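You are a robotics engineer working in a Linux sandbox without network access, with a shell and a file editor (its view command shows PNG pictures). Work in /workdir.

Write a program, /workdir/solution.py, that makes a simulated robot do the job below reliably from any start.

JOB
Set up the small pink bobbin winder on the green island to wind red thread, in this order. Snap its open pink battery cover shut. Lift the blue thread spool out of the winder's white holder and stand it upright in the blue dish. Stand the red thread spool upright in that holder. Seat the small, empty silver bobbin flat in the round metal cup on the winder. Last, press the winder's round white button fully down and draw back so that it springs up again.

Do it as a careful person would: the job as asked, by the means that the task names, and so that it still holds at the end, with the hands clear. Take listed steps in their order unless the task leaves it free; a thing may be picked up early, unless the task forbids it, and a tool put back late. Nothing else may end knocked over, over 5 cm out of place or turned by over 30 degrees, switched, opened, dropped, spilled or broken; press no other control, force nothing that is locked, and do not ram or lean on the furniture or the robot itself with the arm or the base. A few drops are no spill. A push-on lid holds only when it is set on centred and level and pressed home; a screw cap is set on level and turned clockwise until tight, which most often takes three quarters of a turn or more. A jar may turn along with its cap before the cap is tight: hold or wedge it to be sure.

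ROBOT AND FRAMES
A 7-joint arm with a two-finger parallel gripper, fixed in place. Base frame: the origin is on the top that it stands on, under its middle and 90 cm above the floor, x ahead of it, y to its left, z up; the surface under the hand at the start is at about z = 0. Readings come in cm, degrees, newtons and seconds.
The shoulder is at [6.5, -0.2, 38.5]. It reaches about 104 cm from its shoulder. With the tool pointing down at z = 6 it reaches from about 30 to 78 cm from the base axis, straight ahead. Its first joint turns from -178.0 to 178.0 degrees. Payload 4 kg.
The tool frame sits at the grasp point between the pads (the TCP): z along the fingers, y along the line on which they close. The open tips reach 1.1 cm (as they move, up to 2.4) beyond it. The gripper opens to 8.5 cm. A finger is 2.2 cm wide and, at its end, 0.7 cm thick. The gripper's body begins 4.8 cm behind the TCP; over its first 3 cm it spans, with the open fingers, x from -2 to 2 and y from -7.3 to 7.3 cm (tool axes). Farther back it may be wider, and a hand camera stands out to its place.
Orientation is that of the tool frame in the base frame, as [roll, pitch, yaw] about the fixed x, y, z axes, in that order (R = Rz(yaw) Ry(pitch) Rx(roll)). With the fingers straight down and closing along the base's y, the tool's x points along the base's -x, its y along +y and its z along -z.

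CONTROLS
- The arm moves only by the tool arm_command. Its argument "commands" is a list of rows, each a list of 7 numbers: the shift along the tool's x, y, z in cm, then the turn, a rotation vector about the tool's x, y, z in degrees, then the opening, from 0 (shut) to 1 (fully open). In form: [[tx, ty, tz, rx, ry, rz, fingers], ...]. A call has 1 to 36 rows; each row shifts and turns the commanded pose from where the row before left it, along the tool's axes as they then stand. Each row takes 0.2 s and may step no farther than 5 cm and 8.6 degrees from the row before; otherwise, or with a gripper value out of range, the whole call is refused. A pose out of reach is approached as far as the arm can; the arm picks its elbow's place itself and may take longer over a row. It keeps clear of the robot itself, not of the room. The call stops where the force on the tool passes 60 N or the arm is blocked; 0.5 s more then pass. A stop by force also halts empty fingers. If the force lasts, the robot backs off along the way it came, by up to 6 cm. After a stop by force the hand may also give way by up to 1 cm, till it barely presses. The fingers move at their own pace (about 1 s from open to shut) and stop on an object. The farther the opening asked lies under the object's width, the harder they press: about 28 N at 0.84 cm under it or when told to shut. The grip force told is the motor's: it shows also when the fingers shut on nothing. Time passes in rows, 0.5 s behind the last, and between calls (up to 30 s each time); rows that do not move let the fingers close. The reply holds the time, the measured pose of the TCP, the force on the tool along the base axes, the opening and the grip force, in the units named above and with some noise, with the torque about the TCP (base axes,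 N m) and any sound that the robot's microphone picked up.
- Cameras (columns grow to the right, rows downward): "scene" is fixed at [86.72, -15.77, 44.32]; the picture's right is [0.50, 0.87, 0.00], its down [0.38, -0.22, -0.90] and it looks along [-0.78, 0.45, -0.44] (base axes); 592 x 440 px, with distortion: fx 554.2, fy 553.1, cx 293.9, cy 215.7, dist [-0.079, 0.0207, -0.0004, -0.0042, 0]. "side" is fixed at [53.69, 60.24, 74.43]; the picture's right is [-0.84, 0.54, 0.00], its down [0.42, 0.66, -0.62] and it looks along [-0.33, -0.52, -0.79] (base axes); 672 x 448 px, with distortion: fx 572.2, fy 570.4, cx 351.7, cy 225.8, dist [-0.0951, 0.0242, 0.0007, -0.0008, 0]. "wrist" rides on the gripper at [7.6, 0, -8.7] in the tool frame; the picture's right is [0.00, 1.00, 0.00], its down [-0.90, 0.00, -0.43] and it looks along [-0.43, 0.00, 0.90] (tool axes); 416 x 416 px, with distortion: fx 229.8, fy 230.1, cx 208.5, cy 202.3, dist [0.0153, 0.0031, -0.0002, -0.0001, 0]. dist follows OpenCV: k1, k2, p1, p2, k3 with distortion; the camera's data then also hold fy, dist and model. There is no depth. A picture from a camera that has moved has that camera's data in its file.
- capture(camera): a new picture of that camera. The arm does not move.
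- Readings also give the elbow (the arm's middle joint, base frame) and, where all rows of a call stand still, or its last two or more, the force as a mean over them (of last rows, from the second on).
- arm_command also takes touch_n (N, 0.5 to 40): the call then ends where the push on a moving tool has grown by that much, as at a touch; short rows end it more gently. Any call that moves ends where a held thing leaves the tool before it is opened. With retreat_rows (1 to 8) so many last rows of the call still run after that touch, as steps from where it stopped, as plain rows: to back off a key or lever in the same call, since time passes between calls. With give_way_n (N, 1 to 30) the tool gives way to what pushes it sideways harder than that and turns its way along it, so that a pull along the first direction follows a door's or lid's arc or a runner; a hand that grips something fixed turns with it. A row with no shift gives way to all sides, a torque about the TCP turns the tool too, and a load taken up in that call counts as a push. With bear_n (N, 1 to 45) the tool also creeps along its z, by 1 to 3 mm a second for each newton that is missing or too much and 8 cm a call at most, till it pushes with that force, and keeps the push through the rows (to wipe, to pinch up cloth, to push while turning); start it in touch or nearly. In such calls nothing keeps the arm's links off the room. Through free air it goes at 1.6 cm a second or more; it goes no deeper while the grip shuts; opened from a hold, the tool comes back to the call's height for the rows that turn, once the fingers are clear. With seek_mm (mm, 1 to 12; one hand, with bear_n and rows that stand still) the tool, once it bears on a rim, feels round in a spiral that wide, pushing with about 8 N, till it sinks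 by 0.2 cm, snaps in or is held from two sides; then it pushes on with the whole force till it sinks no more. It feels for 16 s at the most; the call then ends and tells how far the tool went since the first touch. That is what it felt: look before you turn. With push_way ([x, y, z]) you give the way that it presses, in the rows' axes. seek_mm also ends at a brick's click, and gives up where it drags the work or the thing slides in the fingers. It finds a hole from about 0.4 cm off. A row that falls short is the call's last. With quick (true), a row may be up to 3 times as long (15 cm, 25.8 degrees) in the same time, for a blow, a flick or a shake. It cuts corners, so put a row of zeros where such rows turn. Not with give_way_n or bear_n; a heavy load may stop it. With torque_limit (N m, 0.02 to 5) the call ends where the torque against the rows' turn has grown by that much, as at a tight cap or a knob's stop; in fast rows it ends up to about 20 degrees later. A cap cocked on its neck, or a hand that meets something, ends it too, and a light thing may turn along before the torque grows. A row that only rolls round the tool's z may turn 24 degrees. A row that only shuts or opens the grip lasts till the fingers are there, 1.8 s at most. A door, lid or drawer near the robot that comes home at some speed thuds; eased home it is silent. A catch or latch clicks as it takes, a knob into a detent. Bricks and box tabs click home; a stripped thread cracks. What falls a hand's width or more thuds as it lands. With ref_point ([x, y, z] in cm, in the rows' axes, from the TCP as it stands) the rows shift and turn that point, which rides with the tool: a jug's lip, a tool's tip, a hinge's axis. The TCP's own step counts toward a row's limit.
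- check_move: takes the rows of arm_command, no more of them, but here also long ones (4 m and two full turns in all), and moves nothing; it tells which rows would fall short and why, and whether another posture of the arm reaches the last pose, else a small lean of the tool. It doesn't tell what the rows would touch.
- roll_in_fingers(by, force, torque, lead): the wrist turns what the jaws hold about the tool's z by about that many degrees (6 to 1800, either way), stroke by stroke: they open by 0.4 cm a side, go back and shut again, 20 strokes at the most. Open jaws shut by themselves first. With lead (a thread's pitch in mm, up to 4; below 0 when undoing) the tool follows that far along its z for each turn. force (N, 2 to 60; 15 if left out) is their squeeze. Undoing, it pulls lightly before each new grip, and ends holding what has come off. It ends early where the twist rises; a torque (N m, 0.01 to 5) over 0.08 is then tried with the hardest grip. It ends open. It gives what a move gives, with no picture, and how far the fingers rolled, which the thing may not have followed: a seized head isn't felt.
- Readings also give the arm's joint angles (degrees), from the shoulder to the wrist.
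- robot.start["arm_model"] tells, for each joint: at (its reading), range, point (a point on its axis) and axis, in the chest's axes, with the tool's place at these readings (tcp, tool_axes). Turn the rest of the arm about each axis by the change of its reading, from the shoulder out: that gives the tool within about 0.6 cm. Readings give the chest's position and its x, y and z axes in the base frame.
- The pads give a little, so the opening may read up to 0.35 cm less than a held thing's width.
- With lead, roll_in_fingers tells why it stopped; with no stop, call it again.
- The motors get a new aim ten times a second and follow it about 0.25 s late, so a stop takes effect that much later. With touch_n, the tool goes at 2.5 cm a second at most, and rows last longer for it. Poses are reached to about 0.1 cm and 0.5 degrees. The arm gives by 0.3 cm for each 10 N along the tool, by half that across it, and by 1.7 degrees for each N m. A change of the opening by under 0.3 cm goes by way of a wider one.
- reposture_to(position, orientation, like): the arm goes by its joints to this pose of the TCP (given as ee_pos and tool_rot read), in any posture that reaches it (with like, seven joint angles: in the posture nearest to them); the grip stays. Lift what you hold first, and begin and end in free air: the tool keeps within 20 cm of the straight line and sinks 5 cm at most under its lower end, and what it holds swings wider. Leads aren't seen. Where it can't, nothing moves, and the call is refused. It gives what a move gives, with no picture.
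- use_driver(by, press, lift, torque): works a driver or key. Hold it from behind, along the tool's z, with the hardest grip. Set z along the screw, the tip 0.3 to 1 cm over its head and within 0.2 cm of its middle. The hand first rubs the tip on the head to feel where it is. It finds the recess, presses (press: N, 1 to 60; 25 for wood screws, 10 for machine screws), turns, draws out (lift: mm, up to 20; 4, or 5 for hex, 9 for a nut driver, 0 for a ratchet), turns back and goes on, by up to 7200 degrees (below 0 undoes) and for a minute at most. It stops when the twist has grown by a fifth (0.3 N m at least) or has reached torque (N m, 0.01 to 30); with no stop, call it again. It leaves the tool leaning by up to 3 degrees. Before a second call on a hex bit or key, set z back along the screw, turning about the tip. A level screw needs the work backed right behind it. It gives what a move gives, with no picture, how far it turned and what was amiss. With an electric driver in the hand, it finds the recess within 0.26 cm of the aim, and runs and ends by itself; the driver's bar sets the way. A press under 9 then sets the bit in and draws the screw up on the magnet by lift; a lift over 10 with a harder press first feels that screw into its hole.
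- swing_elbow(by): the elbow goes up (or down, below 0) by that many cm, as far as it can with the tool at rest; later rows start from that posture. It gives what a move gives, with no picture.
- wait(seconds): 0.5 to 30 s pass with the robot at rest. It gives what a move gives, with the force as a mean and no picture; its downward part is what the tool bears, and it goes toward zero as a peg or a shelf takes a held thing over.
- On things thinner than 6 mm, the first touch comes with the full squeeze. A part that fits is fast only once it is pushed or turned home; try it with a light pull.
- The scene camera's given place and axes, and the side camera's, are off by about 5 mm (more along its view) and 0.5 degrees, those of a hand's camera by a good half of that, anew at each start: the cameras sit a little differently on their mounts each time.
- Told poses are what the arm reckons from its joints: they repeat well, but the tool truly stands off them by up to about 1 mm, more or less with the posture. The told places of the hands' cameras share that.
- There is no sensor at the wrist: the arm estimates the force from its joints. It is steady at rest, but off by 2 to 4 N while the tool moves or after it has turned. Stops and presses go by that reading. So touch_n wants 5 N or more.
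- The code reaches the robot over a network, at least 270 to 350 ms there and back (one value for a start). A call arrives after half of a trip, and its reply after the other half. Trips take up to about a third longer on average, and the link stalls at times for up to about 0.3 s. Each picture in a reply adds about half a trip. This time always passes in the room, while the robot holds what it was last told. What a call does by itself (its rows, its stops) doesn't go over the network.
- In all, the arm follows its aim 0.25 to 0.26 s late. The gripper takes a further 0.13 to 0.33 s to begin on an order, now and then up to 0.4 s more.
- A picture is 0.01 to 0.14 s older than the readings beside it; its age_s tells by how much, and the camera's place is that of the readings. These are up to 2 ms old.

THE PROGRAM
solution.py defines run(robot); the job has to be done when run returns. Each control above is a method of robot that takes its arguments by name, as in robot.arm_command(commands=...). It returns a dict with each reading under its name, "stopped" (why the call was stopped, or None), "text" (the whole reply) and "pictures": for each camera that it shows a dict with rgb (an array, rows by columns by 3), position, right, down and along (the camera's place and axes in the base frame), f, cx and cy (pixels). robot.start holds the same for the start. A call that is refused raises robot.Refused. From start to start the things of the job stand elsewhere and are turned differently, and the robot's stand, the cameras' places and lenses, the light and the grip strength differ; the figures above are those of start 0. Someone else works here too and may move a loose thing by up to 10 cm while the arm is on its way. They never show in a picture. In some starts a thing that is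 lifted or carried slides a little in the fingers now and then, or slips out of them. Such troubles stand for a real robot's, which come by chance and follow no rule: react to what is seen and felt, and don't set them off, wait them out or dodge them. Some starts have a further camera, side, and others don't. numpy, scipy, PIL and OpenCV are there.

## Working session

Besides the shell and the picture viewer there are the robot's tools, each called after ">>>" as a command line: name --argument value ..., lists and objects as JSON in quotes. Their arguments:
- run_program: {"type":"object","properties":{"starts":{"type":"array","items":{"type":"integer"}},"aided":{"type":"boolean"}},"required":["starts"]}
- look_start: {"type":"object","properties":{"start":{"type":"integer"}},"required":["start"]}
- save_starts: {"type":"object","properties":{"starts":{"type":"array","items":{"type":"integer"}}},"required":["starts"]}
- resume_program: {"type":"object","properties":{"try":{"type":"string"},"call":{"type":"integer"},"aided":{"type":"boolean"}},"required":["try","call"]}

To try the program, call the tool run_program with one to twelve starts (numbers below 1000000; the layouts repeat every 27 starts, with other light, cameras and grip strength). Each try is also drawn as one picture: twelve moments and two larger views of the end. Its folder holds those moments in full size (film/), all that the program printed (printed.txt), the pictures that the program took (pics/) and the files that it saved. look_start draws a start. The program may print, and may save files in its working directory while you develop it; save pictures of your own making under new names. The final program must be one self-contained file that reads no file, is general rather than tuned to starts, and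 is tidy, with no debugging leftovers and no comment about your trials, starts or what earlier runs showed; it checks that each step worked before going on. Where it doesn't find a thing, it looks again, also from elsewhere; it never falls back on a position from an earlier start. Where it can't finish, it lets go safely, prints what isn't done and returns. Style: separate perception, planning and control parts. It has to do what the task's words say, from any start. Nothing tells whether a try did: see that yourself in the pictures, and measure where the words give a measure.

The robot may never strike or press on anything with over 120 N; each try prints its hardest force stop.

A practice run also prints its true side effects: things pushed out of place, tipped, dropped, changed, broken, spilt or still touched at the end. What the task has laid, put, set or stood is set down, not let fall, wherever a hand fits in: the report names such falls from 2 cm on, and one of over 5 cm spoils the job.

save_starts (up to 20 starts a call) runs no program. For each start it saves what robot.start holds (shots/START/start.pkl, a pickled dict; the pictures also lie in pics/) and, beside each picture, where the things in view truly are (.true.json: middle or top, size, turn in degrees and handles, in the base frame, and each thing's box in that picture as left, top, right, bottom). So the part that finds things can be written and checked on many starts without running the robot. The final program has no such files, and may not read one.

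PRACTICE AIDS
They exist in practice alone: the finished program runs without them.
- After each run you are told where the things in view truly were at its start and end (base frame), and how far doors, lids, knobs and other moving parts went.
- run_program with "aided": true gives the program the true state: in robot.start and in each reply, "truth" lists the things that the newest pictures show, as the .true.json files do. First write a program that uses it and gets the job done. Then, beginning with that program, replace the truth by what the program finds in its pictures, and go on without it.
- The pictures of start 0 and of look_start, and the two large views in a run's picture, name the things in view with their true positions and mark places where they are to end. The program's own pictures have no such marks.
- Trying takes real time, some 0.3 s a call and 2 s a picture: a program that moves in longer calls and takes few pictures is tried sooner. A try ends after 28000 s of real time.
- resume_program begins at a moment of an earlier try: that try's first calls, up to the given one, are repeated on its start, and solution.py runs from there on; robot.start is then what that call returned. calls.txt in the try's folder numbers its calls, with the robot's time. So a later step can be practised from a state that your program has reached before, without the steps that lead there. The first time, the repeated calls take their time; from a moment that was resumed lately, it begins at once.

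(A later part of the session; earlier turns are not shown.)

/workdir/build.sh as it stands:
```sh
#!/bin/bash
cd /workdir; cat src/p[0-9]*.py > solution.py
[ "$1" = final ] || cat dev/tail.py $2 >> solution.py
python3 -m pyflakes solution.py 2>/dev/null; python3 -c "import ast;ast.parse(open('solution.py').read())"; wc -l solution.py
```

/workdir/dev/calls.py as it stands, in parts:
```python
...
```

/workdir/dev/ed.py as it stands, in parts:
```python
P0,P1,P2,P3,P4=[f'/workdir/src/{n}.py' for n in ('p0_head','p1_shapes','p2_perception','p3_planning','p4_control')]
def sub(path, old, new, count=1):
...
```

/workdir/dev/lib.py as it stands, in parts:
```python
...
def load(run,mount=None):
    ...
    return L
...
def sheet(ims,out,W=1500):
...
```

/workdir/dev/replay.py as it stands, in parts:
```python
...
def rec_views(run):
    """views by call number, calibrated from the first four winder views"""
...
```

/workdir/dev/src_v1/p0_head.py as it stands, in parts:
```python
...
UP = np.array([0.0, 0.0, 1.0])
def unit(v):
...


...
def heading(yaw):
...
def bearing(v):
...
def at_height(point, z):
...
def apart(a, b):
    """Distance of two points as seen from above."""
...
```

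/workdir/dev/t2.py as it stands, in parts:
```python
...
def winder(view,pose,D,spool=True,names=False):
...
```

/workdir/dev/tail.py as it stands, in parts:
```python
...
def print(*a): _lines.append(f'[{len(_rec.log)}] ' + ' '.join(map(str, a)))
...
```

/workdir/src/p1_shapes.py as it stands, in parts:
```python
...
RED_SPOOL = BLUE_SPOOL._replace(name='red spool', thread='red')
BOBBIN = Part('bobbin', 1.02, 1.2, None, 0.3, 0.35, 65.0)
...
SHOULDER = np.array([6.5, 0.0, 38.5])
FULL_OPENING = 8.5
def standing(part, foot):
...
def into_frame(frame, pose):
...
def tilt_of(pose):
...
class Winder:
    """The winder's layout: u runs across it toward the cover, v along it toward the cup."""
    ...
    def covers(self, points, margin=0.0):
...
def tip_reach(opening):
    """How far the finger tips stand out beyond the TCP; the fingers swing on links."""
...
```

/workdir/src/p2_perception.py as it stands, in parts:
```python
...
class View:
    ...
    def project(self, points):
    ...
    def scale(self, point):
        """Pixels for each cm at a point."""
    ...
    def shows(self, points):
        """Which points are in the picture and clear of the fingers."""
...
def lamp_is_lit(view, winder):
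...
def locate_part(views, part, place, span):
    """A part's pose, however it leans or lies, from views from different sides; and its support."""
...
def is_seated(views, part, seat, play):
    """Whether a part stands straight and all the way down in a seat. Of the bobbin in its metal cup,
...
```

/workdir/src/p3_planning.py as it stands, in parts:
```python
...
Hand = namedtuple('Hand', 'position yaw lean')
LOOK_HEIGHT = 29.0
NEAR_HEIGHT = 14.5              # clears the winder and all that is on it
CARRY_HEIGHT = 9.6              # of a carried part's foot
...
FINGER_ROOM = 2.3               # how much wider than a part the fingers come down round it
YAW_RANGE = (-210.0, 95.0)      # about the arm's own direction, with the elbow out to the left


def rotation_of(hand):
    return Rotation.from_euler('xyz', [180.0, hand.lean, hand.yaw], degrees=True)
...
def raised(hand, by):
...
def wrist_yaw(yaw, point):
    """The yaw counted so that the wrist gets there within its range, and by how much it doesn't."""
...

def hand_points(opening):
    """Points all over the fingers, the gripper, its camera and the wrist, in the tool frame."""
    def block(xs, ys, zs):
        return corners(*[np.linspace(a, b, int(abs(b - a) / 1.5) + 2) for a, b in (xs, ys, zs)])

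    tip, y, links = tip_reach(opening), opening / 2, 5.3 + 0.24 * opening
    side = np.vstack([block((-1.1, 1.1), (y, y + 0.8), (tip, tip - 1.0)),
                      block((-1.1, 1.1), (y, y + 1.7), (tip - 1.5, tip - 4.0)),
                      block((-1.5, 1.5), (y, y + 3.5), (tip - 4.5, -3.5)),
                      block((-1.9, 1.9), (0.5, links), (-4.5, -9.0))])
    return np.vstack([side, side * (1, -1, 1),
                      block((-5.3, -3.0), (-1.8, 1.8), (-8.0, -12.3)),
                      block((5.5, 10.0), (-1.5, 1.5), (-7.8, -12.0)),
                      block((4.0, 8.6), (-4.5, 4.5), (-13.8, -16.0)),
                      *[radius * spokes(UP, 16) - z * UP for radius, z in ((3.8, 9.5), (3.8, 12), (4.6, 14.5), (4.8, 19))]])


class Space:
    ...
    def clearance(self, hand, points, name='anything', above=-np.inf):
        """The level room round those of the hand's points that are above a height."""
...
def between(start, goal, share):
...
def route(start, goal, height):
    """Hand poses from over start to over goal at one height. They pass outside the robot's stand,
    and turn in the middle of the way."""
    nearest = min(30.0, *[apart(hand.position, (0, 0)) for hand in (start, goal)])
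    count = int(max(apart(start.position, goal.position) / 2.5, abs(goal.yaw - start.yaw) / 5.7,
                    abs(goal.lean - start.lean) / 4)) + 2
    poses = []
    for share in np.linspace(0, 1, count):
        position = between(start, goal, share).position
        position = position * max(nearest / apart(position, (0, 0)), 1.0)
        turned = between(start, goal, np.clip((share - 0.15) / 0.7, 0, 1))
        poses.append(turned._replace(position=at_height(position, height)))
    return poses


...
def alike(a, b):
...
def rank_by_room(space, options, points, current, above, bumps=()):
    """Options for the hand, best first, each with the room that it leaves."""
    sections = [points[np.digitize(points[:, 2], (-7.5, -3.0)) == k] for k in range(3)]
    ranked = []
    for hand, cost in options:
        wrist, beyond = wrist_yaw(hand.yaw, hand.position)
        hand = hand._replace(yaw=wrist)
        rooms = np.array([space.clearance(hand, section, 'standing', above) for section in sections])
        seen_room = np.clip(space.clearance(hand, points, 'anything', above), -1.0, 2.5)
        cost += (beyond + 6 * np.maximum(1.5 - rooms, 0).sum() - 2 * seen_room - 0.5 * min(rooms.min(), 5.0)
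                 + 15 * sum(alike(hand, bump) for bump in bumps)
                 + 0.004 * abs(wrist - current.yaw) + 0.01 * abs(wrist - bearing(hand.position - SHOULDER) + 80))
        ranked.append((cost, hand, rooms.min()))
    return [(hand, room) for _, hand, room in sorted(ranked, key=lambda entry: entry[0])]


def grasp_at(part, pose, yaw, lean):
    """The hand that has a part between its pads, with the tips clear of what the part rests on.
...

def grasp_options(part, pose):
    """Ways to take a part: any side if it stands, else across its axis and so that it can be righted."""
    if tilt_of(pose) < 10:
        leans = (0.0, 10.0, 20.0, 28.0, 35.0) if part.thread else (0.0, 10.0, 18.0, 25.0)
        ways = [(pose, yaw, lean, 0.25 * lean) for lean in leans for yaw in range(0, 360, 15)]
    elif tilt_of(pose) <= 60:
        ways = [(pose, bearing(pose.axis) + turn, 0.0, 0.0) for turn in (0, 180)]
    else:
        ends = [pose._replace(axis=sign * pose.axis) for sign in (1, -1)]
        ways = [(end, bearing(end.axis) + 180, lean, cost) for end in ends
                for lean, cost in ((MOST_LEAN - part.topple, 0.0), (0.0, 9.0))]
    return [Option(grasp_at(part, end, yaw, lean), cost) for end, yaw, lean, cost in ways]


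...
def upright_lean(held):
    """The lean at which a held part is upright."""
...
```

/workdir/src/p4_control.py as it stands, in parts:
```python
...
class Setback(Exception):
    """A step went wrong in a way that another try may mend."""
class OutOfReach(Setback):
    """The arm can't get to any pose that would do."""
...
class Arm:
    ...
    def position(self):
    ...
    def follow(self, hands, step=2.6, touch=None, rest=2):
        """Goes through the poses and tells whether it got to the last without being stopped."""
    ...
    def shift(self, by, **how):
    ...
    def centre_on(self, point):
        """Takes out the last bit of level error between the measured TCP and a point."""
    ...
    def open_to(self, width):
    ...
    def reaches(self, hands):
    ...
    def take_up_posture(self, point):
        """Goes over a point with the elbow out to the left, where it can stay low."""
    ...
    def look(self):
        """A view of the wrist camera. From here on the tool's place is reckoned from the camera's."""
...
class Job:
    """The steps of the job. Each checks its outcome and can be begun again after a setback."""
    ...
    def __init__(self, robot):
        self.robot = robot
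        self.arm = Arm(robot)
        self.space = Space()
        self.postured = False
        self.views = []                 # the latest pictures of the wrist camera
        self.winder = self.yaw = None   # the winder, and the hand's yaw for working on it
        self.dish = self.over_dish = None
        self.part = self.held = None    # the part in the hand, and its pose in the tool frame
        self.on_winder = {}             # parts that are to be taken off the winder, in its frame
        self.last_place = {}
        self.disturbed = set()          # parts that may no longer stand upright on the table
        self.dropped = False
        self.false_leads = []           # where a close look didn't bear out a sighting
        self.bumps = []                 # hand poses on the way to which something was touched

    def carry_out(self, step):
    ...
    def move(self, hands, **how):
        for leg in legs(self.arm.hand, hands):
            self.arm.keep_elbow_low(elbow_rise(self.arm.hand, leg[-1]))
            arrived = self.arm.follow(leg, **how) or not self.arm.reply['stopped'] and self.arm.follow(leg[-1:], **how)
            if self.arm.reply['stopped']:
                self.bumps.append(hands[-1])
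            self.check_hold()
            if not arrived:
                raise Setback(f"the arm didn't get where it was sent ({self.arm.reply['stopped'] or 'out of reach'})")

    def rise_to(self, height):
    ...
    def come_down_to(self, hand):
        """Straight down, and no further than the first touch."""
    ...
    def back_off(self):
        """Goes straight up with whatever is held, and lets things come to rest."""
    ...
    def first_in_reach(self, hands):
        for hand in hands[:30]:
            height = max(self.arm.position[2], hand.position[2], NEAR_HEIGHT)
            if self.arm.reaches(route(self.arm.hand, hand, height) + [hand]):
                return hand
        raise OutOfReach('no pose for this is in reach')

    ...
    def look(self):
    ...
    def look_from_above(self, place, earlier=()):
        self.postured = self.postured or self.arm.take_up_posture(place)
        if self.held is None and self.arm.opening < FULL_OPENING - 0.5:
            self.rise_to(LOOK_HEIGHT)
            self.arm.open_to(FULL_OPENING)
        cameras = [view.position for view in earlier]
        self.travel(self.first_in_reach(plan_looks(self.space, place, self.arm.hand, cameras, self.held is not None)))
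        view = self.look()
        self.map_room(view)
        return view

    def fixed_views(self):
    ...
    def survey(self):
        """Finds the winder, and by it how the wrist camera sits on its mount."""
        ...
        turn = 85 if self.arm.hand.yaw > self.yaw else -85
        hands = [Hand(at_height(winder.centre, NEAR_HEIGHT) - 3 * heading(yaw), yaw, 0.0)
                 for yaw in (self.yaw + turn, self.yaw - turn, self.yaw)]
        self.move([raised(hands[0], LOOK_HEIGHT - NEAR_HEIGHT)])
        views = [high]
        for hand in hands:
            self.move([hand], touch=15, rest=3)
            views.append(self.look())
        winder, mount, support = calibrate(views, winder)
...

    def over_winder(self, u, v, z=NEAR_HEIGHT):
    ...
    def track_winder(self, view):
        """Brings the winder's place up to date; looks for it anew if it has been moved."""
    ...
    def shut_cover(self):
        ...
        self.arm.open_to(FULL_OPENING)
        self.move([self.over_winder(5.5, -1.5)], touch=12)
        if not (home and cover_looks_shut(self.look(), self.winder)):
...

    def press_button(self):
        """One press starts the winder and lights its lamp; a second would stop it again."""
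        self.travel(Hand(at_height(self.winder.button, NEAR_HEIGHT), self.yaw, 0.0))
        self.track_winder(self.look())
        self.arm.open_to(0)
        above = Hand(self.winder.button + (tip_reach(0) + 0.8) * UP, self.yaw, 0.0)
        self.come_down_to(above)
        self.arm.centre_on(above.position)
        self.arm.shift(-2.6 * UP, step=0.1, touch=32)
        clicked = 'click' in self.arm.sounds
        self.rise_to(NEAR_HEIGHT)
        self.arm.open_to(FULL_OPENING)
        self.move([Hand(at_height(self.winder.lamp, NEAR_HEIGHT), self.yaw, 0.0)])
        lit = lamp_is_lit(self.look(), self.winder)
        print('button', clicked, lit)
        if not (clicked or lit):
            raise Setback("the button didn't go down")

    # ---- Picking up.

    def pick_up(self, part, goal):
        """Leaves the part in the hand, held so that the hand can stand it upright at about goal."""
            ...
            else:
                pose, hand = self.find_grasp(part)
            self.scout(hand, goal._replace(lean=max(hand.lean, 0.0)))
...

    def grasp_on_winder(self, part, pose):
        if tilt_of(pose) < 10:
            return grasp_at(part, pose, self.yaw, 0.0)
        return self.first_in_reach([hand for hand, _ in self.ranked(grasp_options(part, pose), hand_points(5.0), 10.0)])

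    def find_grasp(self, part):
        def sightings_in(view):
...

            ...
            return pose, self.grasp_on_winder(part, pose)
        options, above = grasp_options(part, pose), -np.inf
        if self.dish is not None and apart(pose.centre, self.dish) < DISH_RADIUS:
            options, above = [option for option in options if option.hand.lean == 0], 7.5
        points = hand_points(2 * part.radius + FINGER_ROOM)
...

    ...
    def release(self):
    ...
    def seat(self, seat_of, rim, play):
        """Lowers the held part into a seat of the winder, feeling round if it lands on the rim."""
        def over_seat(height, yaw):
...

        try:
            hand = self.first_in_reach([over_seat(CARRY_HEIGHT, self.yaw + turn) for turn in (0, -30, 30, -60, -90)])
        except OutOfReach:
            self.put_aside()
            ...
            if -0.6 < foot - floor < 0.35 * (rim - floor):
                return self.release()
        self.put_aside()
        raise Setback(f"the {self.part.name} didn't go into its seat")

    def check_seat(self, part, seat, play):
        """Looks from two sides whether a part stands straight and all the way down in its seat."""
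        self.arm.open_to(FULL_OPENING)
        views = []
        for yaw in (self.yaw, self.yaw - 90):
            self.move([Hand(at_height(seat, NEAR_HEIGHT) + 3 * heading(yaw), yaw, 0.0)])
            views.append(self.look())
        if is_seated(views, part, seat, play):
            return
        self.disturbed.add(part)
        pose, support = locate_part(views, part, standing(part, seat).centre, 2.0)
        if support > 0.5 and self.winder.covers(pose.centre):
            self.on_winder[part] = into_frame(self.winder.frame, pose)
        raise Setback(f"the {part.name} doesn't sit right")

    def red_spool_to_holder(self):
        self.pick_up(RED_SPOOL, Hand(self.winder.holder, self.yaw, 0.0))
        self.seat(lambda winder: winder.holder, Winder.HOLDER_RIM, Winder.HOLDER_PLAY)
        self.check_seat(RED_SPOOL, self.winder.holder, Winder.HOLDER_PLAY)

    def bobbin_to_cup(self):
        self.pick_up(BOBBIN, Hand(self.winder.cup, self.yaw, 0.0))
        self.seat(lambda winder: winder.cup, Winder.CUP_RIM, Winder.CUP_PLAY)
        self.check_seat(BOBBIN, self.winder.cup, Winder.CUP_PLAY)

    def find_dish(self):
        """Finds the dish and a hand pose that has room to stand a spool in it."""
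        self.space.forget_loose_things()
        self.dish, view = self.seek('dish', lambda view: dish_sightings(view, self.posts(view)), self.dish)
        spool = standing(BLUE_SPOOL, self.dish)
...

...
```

```bash
cd /workdir/dev && cat > t40.py <<'E'
from replay import *
V,W=rec_views('015_start47'); P=np.array([23.5,28.3,1.0]); ims=[]
for i,v in V.items():
    if i>=178 and v.shows(P).all():
        p=v.project(P); s=v.scale(P); r=int(3*s)
        im=cv2.getRectSubPix(v.rgb.astype(np.uint8),(2*r,2*r),tuple(map(float,p))); im=cv2.resize(im,(200,200),interpolation=cv2.INTER_CUBIC)
        cv2.putText(im,f'{i} {s:.1f}',(2,14),0,.5,(255,0,0),1); ims.append(im)
V,W=rec_views('014_start47'); P=np.array([-14,13.4,1.0])
for i,v in V.items():
    if i>=178 and v.shows(P).all() and len(ims)<24:
        p=v.project(P); s=v.scale(P); r=int(3*s)
        im=cv2.getRectSubPix(v.rgb.astype(np.uint8),(2*r,2*r),tuple(map(float,p))); im=cv2.resize(im,(200,200),interpolation=cv2.INTER_CUBIC)
        cv2.putText(im,f'{i} {s:.1f}',(2,14),0,.5,(0,0,255),1); ims.append(im)
sheet(ims,'a.png',1620)
E
python3 t40.py
```

```text
(no output)
```

View /workdir/dev/a.png

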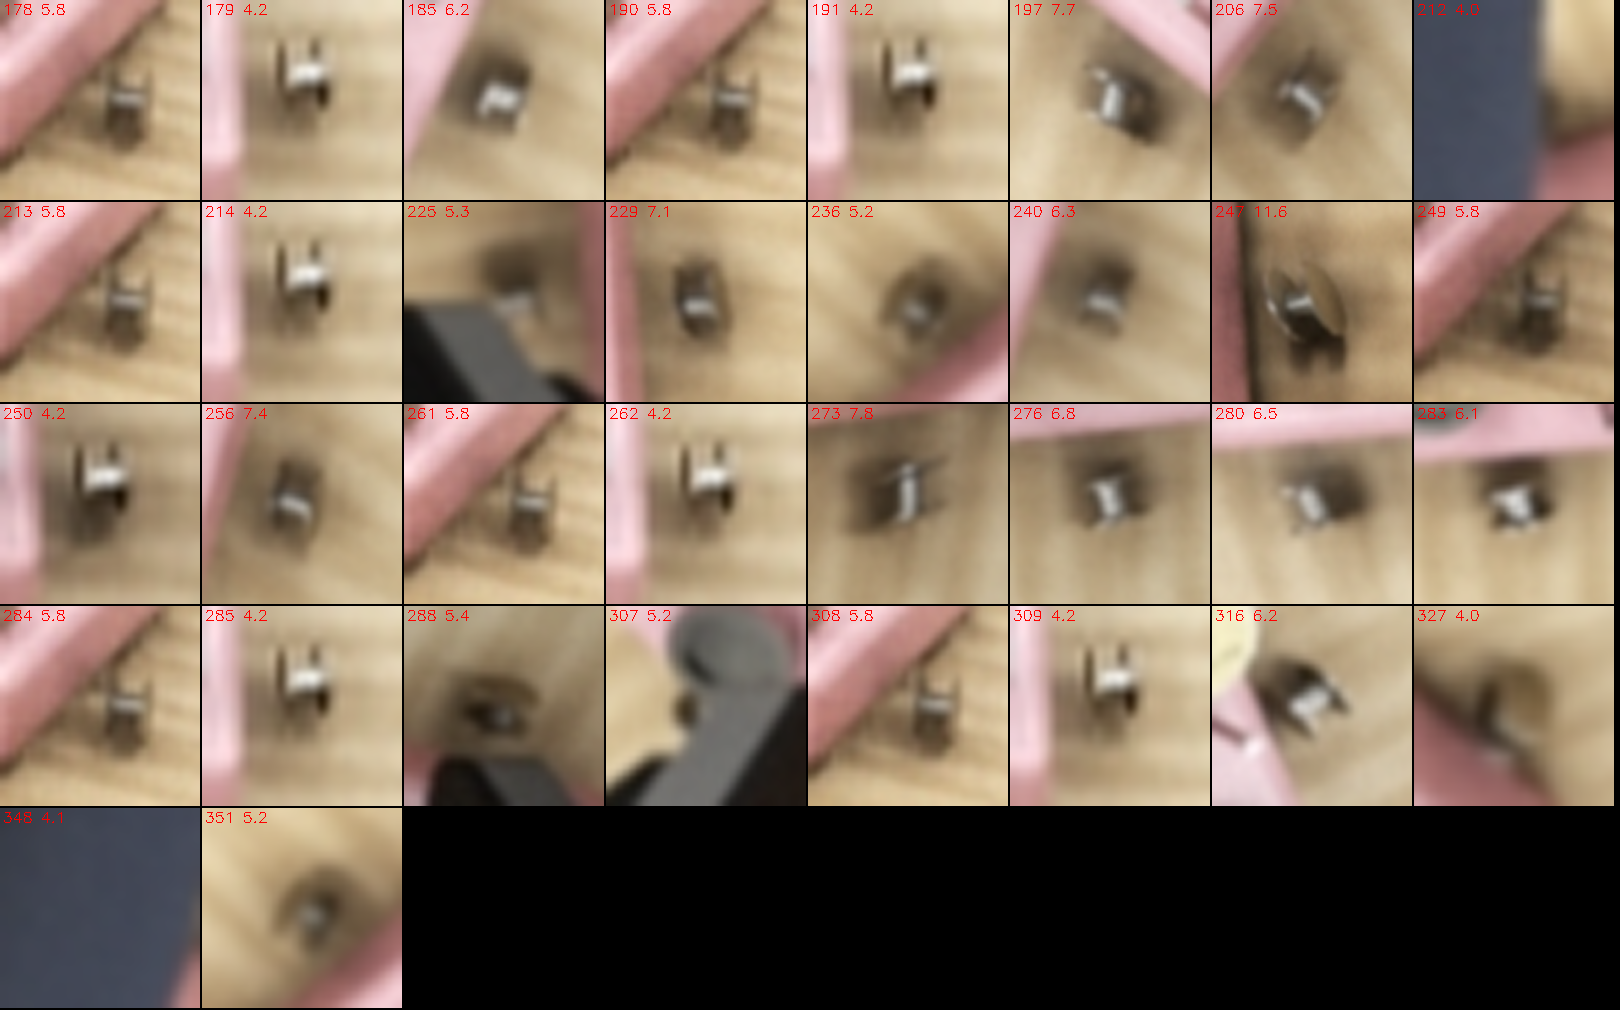

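```bash
cd /workdir && python3 - <<'E'
import json,glob,numpy as np,pickle
for s in range(27):
    T={}
    for f in glob.glob(f'shots/{s}/pics/*.true.json')+glob.glob(f'shots/{s}/*.true.json'):
        d=json.load(open(f)); d=d['things'] if isinstance(d,dict) and 'things' in d else d
        for t in d:
            c=t.get('centre') or t.get('top') or t.get('middle')
            if any(k in t['name'] for k in ('spool','bobbin','dish','winder button','spindle')): T[(t['name'],round(c[0]),round(c[1]))]=np.hypot(c[0]-6.5,c[1])
    m=sorted(T.items(),key=lambda x:x[1])
    if m and m[0][1]<28.5: print(s,[(k[0][-12:],round(v,1)) for k,v in m[:3]])
# posture statistics
for d in sorted(glob.glob('runs/01[456]_start*')):
    s,L=pickle.load(open(d+'/rec.pkl','rb')); k=next(i for i,c in enumerate(L) if c[0]=='reposture_to')
    J=np.array([r['joint angles']+[r['elbow'][2]] for n,_,r in L[k:] if isinstance(r,dict) and 'joint angles' in r and n!='check_move'])
    print(d[5:],'j3',J[:,2].min(),J[:,2].max(),'j4',J[:,3].max(),'j6',J[:,5].min(),J[:,5].max(),'j7',J[:,6].min(),J[:,6].max(),'elb',J[:,7].min(),J[:,7].max())
E
```

```text
0 [('empty bobbin', np.float64(24.3)), ('button dish', np.float64(37.1)), ('thread spool', np.float64(37.4))]
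2 [('thread spool', np.float64(27.8)), ('nder spindle', np.float64(34.7)), ('thread spool', np.float64(35.6))]
5 [('thread spool', np.float64(28.5)), ('thread spool', np.float64(36.6)), ('spool holder', np.float64(36.6))]
6 [('empty bobbin', np.float64(27.9)), ('thread spool', np.float64(28.0)), ('nder spindle', np.float64(35.0))]
8 [('thread spool', np.float64(24.9)), ('spool holder', np.float64(24.9)), ('obbin winder', np.float64(28.5))]
9 [('thread spool', np.float64(25.4)), ('empty bobbin', np.float64(29.3)), ('thread spool', np.float64(36.9))]
10 [('empty bobbin', np.float64(24.9)), ('thread spool', np.float64(31.6)), ('thread spool', np.float64(41.3))]
11 [('empty bobbin', np.float64(26.5)), ('thread spool', np.float64(26.7)), ('spool holder', np.float64(26.7))]
14 [('thread spool', np.float64(25.8)), ('empty bobbin', np.float64(29.7)), ('nder spindle', np.float64(34.9))]
15 [('thread spool', np.float64(26.4)), ('spool holder', np.float64(26.4)), ('obbin winder', np.float64(29.9))]
16 [('thread spool', np.float64(26.1)), ('empty bobbin', np.float64(33.6)), ('nder spindle', np.float64(34.7))]
17 [('empty bobbin', np.float64(27.1)), ('nder spindle', np.float64(34.0)), ('nder spindle', np.float64(34.0))]
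19 [('thread spool', np.float64(22.7)), ('spool holder', np.float64(22.7)), ('obbin winder', np.float64(25.7))]
20 [('empty bobbin', np.float64(24.0)), ('thread spool', np.float64(36.6)), ('spool holder', np.float64(36.6))]
23 [('empty bobbin', np.float64(26.3)), ('nder spindle', np.float64(34.8)), ('nder spindle', np.float64(34.8))]
24 [('thread spool', np.float64(26.5)), ('empty bobbin', np.float64(32.2)), ('thread spool', np.float64(46.5))]
25 [('empty bobbin', np.float64(23.2)), ('thread spool', np.float64(27.0)), ('nder spindle', np.float64(36.6))]
26 [('thread spool', np.float64(27.7)), ('button dish', np.float64(34.7)), ('nder spindle', np.float64(41.1))]
014_start28 j3 72.6 130.2 j4 130.8 j6 63.3 117.4 j7 -135.9 130.4 elb 36.39 67.89
014_start39 j3 69.8 137.3 j4 134.3 j6 52.3 117.5 j7 -146.2 168.8 elb 38.39 68.89
014_start42 j3 81.9 132.1 j4 145.0 j6 72.1 117.3 j7 -147.4 157.5 elb 33.99 70.12
014_start47 j3 -115.9 -35.3 j4 133.1 j6 68.4 117.5 j7 -165.1 175.1 elb 37.61 76.11
014_start49 j3 76.7 134.7 j4 133.3 j6 71.8 117.3 j7 -117.7 172.2 elb 34.2 68.7
014_start50 j3 74.8 137.5 j4 142.5 j6 68.3 117.3 j7 -134.8 110.3 elb 35.31 72.0
015_start34 j3 70.7 130.8 j4 134.8 j6 64.1 117.5 j7 -134.4 147.5 elb 39.6 69.21
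015_start36 j3 79.5 138.8 j4 143.8 j6 68.4 117.4 j7 -143.5 171.4 elb 34.59 71.9
015_start37 j3 78.7 137.8 j4 144.5 j6 68.2 117.5 j7 -128.5 170.9 elb 22.1 69.1
015_start44 j3 76.5 133.3 j4 141.1 j6 69.9 117.1 j7 -139.6 152.1 elb 38.4 69.42
015_start47 j3 -116.5 -39.3 j4 130.6 j6 51.9 117.5 j7 -164.9 165.7 elb 37.59 79.41
015_start51 j3 71.1 135.3 j4 142.7 j6 71.0 117.5 j7 -145.3 175.3 elb 36.2 68.91
015_start52 j3 76.9 139.2 j4 141.3 j6 68.5 117.3 j7 -138.6 175.2 elb 32.29 69.61
015_start53 j3 68.5 142.3 j4 139.8 j6 63.6 117.4 j7 -127.7 122.0 elb 36.8 70.3
016_start101 j3 72.8 143.4 j4 132.8 j6 72.3 117.2 j7 -167.6 159.8 elb 39.1 67.9
016_start30 j3 80.6 131.6 j4 139.3 j6 67.9 117.4 j7 -132.7 159.7 elb 37.51 69.6
016_start32 j3 77.9 135.4 j4 138.6 j6 71.0 117.3 j7 -116.3 139.2 elb 35.5 69.2
016_start33 j3 75.5 135.9 j4 139.5 j6 69.7 117.3 j7 -146.8 103.9 elb 33.9 71.19
016_start35 j3 2.2 136.0 j4 145.2 j6 10.0 116.6 j7 -176.4 174.2 elb 38.9 80.21
016_start74 j3 72.4 143.2 j4 136.2 j6 60.4 117.6 j7 -148.2 154.7 elb 35.4 70.09
```

```bash
cd /workdir && python3 - <<'E'
import pickle
for d in ('015_start47','016_start74','016_start101'):
    s,L=pickle.load(open(f'runs/{d}/rec.pkl','rb')); k=next(i for i,c in enumerate(L) if c[0]=='reposture_to')
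    print(d,s['joint angles'],s['ee_pos'],L[k][1],L[k][2]['joint angles'],L[k][2]['elbow'])
E
cat dev/ed.py; python3 dev/calls.py 015_start37 1 300 | awk '{for(i=1;i<=NF;i++) if($i=="e" && $(i+1)<33) print}' | head
```

```text
015_start47 [-105.5, -40.1, -77.3, 111.8, -39.6, 81.1, -141.1] [36.88, 7.67, 34.11] {'position': [30.389982484231133, 30.357890000241564, 31.0], 'orientation': [180.0, 0.0, -38.20079107866252], 'like': [96.79920892133748, 65.0, 75.0, 100.0, -60.0, 80.0, -30.0]} [-111.5, -25.8, -97.4, 100.6, -14.1, 76.2, -125.8] [11.69, 18.01, 76.11]
016_start74 [19.4, 9.2, -4.7, 116.9, 0.9, 53.9, 155.4] [35.35, 12.9, 30.58] {'position': [30.180830705036037, 30.965137450901008, 31.0], 'orientation': [180.0, 0.0, -37.40723397268229], 'like': [97.59276602731771, 65.0, 75.0, 100.0, -60.0, 80.0, -30.0]} [104.9, 45.5, 92.8, 106.2, -46.3, 80.8, -38.6] [-0.58, 29.7, 67.5]
016_start101 [38.9, 21.0, -9.7, 112.0, 4.7, 47.4, 129.0] [32.0, 27.41, 25.59] {'position': [29.70092385110937, 30.98506835473469, 31.0], 'orientation': [180.0, 0.0, -36.82504528605969], 'like': [98.17495471394031, 65.0, 75.0, 100.0, -60.0, 80.0, -30.0]} [105.9, 45.4, 93.2, 106.8, -46.3, 80.5, -38.4] [-1.18, 29.61, 67.6]
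P0,P1,P2,P3,P4=[f'/workdir/src/{n}.py' for n in ('p0_head','p1_shapes','p2_perception','p3_planning','p4_control')]
def sub(path, old, new, count=1):
    s=open(path).read(); assert s.count(old)>=1, (path, old); assert count==0 or s.count(old)==1,('many',old); open(path,'w').write(s.replace(old,new))
def between(path,a,b,new):
    s=open(path).read(); i=s.index(a); j=s.index(b,i) if b else len(s); open(path,'w').write(s[:i]+new+s[j:])
131 arm 11 T 299.0 [15.08, -23.38, 2.91] [0, -90] o 4.35 F 2 e 22 j7 70  
133 arm 1  301.3 [15.08, -23.38, 2.91] [0, -90] o 1.89 F 1 e 22 j7 70  
```

```bash
cd /workdir && cp -r src dev/src_016 && PYTHONPATH=dev python3 - <<'E'
from ed import *
sub(P3,"""YAW_RANGE = (-210.0, 95.0)      # about the arm's own direction, with the elbow out to the left
""","""YAW_RANGE = (-210.0, 95.0)      # about the arm's own direction, with the elbow out to the left
WRIST_BACK = 31.0               # from the TCP to the middle of the wrist
WRIST_ROOM = 26.5               # from the shoulder to the wrist; at 24.3 the elbow is bent to its stop
""")
sub(P3,'''def hand_points(opening):''','''def from_shoulder(hand):
    return hand.position - WRIST_BACK * rotation_of(hand).apply(UP) - SHOULDER


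def cramp(hand):
    """How much too near the shoulder the wrist passes as the hand comes down to a pose."""
    wrist = from_shoulder(hand)
    return max(np.sqrt(max(WRIST_ROOM ** 2 - max(wrist[2], 0.0) ** 2, 0.0)) - apart(wrist, (0, 0)), 0.0)


def eased(hand, allowed=0.0):
    """The pose moved outward till it is no more cramped than allowed."""
    outward = unit(at_height(from_shoulder(hand), 0))
    return hand._replace(position=hand.position + max(cramp(hand) - allowed, 0.0) * outward)


def near_look(place, yaw, back):
    """A pose for a close look at something on the winder, about as asked."""
    yaw = np.clip(yaw, *bearing(place - SHOULDER) + 0.93 * np.array(YAW_RANGE))
    return eased(Hand(at_height(place, NEAR_HEIGHT) + back * heading(yaw), yaw, 0.0))


def hand_points(opening):''')
sub(P3,'''    count = int(max(apart(start.position, goal.position) / 2.5''','''    allowed = max(cramp(hand._replace(position=at_height(hand.position, height))) for hand in (start, goal))
    count = int(max(apart(start.position, goal.position) / 2.5''')
sub(P3,"poses.append(turned._replace(position=at_height(position, height)))","poses.append(eased(turned._replace(position=at_height(position, height)), allowed))")
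sub(P3,"cost += (beyond + 6 * np.maximum(1.5 - rooms, 0).sum() - 2 * seen_room - 0.5 * min(rooms.min(), 5.0)\n",
"cost += (beyond + 3 * cramp(hand) + 6 * np.maximum(1.5 - rooms, 0).sum() - 2 * seen_room\n                 - 0.5 * min(rooms.min(), 5.0)\n")
sub(P3,"                 - 0.5 * min(rooms.min(), 5.0)\n                 + 15 * sum(alike(hand, bump) for bump in bumps)\n","                 - 0.5 * min(rooms.min(), 5.0) + 15 * sum(alike(hand, bump) for bump in bumps)\n")
sub(P3,'''def grasp_options(part, pose):
    """Ways to take a part: any side if it stands, else across its axis and so that it can be righted."""
    if tilt_of(pose) < 10:
        leans = (0.0, 10.0, 20.0, 28.0, 35.0) if part.thread else (0.0, 10.0, 18.0, 25.0)
        ways = [(pose, yaw, lean, 0.25 * lean) for lean in leans for yaw in range(0, 360, 15)]''','''def ways_at_winder(hand_for, yaw, leans):
    """The poses hand_for(yaw, lean), best first: near this yaw and upright, unless that cramps the arm."""
    def cost(hand):
        return 0.02 * abs(hand.yaw - yaw) + 0.25 * abs(hand.lean) + 2 * cramp(hand) + off_range(hand)

    def off_range(hand):
        return abs(wrist_yaw(hand.yaw, hand.position)[0] - hand.yaw) + wrist_yaw(hand.yaw, hand.position)[1]

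    return sorted((hand_for(yaw + turn, lean) for lean in leans for turn in range(-120, 121, 30)), key=cost)


def grasp_options(part, pose, least_lean=0.0):
    """Ways to take a part: any side if it stands, else across its axis and so that it can be righted."""
    if tilt_of(pose) < 10:
        leans = (0.0, 10.0, 20.0, 28.0, 35.0) if part.thread else (0.0, 10.0, 18.0, 25.0)
        ways = [(pose, yaw, lean, 0.25 * lean) for lean in leans if lean >= least_lean for yaw in range(0, 360, 15)]''')
sub(P3,'''    def cost(hand):
        return 0.02 * abs(hand.yaw - yaw) + 0.25 * abs(hand.lean) + 2 * cramp(hand) + off_range(hand)

    def off_range(hand):
        return abs(wrist_yaw(hand.yaw, hand.position)[0] - hand.yaw) + wrist_yaw(hand.yaw, hand.position)[1]
''','''    def cost(hand):
        wrist, beyond = wrist_yaw(hand.yaw, hand.position)
        return beyond + abs(wrist - hand.yaw) + 0.02 * abs(hand.yaw - yaw) + 0.25 * hand.lean + 2 * cramp(hand)
''')
# control
sub(P4,"""        self.last_place = {}
""","""        self.placed = set()             # parts that were let go in their seats
        self.pressed = False
        self.last_place = {}
""")
sub(P4,"""            if not arrived:
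                raise Setback(""","""            if not arrived:
                self.postured = bool(self.arm.reply['stopped'])
                raise Setback(""")
sub(P4,"""        self.views = []

    def travel(""","""        self.views = []
        if self.winder is not None:
            self.mend_posture(self.winder.centre)

    def mend_posture(self, place):
        self.postured = self.postured or self.arm.take_up_posture(place)

    def travel(""")
sub(P4,"        self.postured = self.postured or self.arm.take_up_posture(place)\n        if self.held is None and","        self.mend_posture(place if self.winder is None else self.winder.centre)\n        if self.held is None and")
sub(P4,"""        raise OutOfReach('no pose""","""        self.postured = False
        raise OutOfReach('no pose""")
sub(P4,"""        hands = [Hand(at_height(winder.centre, NEAR_HEIGHT) - 3 * heading(yaw), yaw, 0.0)
                 for yaw in (self.yaw + turn, self.yaw - turn, self.yaw)]
        self.move([raised(hands[0], LOOK_HEIGHT - NEAR_HEIGHT)])
        views = [high]
        for hand in hands:
            self.move([hand], touch=15, rest=3)
""","""        hands = [near_look(winder.centre, self.yaw + side, -3) for side in (turn, -turn, 0)]
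        self.move([raised(hands[0], LOOK_HEIGHT - NEAR_HEIGHT)])
        views = [high]
        for hand in hands:
            self.move(route(self.arm.hand, hand, NEAR_HEIGHT), touch=15, rest=3)
""")
sub(P4,"self.move([self.over_winder(5.5, -1.5)], touch=12)","self.move([eased(self.over_winder(5.5, -1.5))], touch=12)")
between(P4,"    def press_button(self):","    # ---- Picking up.",'''    def press_button(self):
        """One press starts the winder and lights its lamp; a second would stop it again."""
        if not self.pressed:
            self.travel(Hand(at_height(self.winder.button, NEAR_HEIGHT), self.yaw, 0.0))
            self.track_winder(self.look())
            self.arm.open_to(0)
            above = Hand(self.winder.button + (tip_reach(0) + 0.8) * UP, self.yaw, 0.0)
            self.come_down_to(above)
            self.arm.centre_on(above.position)
            self.arm.shift(-2.6 * UP, step=0.1, touch=36)
            self.pressed = 'click' in self.arm.sounds
            self.rise_to(NEAR_HEIGHT)
            self.arm.open_to(FULL_OPENING)
        self.travel(near_look(self.winder.lamp, self.yaw, 0))
        lit = lamp_is_lit(self.look(), self.winder)
        print('button', self.pressed, lit)
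        if not (self.pressed or lit):
            raise Setback("the button didn't go down")

''')
sub(P4,"pose, hand = self.find_grasp(part)","pose, hand = self.find_grasp(part, goal.lean)")
sub(P4,"def find_grasp(self, part):","def find_grasp(self, part, least_lean):")
sub(P4,"options, above = grasp_options(part, pose), -np.inf","options, above = grasp_options(part, pose, least_lean), -np.inf")
sub(P4,"""            options, above = [option for option in options if option.hand.lean == 0], 7.5""","""            options, above = [option for option in grasp_options(part, pose) if option.hand.lean == 0], 7.5""")
sub(P4,"""    def grasp_on_winder(self, part, pose):
        if tilt_of(pose) < 10:
            return grasp_at(part, pose, self.yaw, 0.0)
""","""    def ways_to(self, part, pose):
        return ways_at_winder(lambda yaw, lean: grasp_at(part, pose, yaw, lean), self.yaw, (0.0, 10.0, 20.0))

    def grasp_on_winder(self, part, pose):
        if tilt_of(pose) < 10:
            return self.first_in_reach(self.ways_to(part, pose))
""")
sub(P4,"""            hand = self.first_in_reach([over_seat(CARRY_HEIGHT, self.yaw + turn) for turn in (0, -30, 30, -60, -90)])
""","""            ways = ways_at_winder(lambda yaw, _: over_seat(rim, yaw), self.yaw, [upright_lean(self.held)])
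            hand = raised(self.first_in_reach(ways), CARRY_HEIGHT - rim)
""")
sub(P4,"""                return self.release()
""","""                self.placed.add(self.part)
                return self.release()
""")
between(P4,"    def check_seat(self","    def find_dish(self):",'''    def check_seat(self, part, seat, play):
        """Looks from two sides whether a part stands straight and all the way down in its seat."""
        self.arm.open_to(FULL_OPENING)
        views = []
        for side in (0, -90 if self.yaw - bearing(seat - SHOULDER) > -75 else 90):
            self.move(route(self.arm.hand, near_look(seat, self.yaw + side, 3), NEAR_HEIGHT))
            views.append(self.look())
        if is_seated(views, part, seat, play):
            return
        self.placed.discard(part)
        self.disturbed.add(part)
        pose, support = locate_part(views, part, standing(part, seat).centre, 2.0)
        if support > 0.5 and self.winder.covers(pose.centre):
            self.on_winder[part] = into_frame(self.winder.frame, pose)
        raise Setback(f"the {part.name} doesn't sit right")

    def part_to_winder(self, part, seat_of, rim, play):
        if part not in self.placed:
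            self.pick_up(part, self.ways_to(part, standing(part, seat_of(self.winder)))[0])
            self.seat(seat_of, rim, play)
        self.check_seat(part, seat_of(self.winder), play)

    def red_spool_to_holder(self):
        self.part_to_winder(RED_SPOOL, lambda winder: winder.holder, Winder.HOLDER_RIM, Winder.HOLDER_PLAY)

    def bobbin_to_cup(self):
        self.part_to_winder(BOBBIN, lambda winder: winder.cup, Winder.CUP_RIM, Winder.CUP_PLAY)

''')
E
./build.sh; grep -n "ways_at_winder" -A8 src/p3_planning.py | head -14
```

```text
1761 solution.py
303:def ways_at_winder(hand_for, yaw, leans):
304-    """The poses hand_for(yaw, lean), best first: near this yaw and upright, unless that cramps the arm."""
305-    def cost(hand):
306-        wrist, beyond = wrist_yaw(hand.yaw, hand.position)
307-        return beyond + abs(wrist - hand.yaw) + 0.02 * abs(hand.yaw - yaw) + 0.25 * hand.lean + 2 * cramp(hand)
308-
309-    return sorted((hand_for(yaw + turn, lean) for lean in leans for turn in range(-120, 121, 30)), key=cost)
310-
311-
```

```bash
cd /workdir && PYTHONPATH=dev python3 - <<'E'
from ed import *
sub(P4,"""                self.postured = bool(self.arm.reply['stopped'])
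""","""                self.postured &= bool(self.arm.reply['stopped'])
""")
E
cat > dev/x_drop.py <<'E'
def _true(robot, part):
    for n, kw, r in robot.log[::-1][:4]:
        for t in r.get('truth') or []:
            if t['name'] == ('empty bobbin' if part is BOBBIN else 'thread spool') and (part is BOBBIN or t['centre'][2] < 4): return t
def _run(robot):
    job = Job(robot); job.carry_out(job.survey)
    rng = np.random.default_rng(int(abs(robot.start['joint angles'][0]) * 100))
    for part in (BOBBIN, RED_SPOOL):
        try:
            for attempt in range(3):
                job.pick_up(part, Hand(job.winder.cup, job.yaw, 0.0))
                h = job.arm.hand; to = unit(at_height(job.winder.centre - h.position, 0))
                job.move([Hand(h.position + 3 * to - 3 * UP, h.yaw, h.lean - rng.uniform(35, 50))])
                job.arm.grip = 0.6; job.arm.follow([], rest=14); job.held = None
                job.move([Hand(at_height(job.arm.position, 20), h.yaw, 0.0)])
                job.fixed_views(); job.fixed_views(); t = _true(robot, part); print('DROP', part.name, t)
                if t is None: break
                p = np.array(t['centre'], float)
                if abs(p[2] - part.height / 2) < 0.15: continue
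                vs = []
                for k in range(2): vs.append(job.look_from_above(p, vs))
                d = bearing(p - SHOULDER)
                for turn in (-170, -110, -50, 10, 70):
                    hand = eased(Hand(at_height(p, 12.5) + 2 * heading(d + turn), d + turn, 0.0))
                    if job.space.clearance(hand, hand_points(8.5)) > 1 and job.arm.reaches(route(job.arm.hand, hand, max(job.arm.position[2], 14)) + [hand]):
                        job.travel(hand); job.look(); print('NEAR', part.name, _true(robot, part))
                break
        except (Setback, Failure) as e:
            print('ERR', e); job.held = None; job.back_off()
E
./build.sh dev dev/x_drop.py
```

```text
1790 solution.py
```

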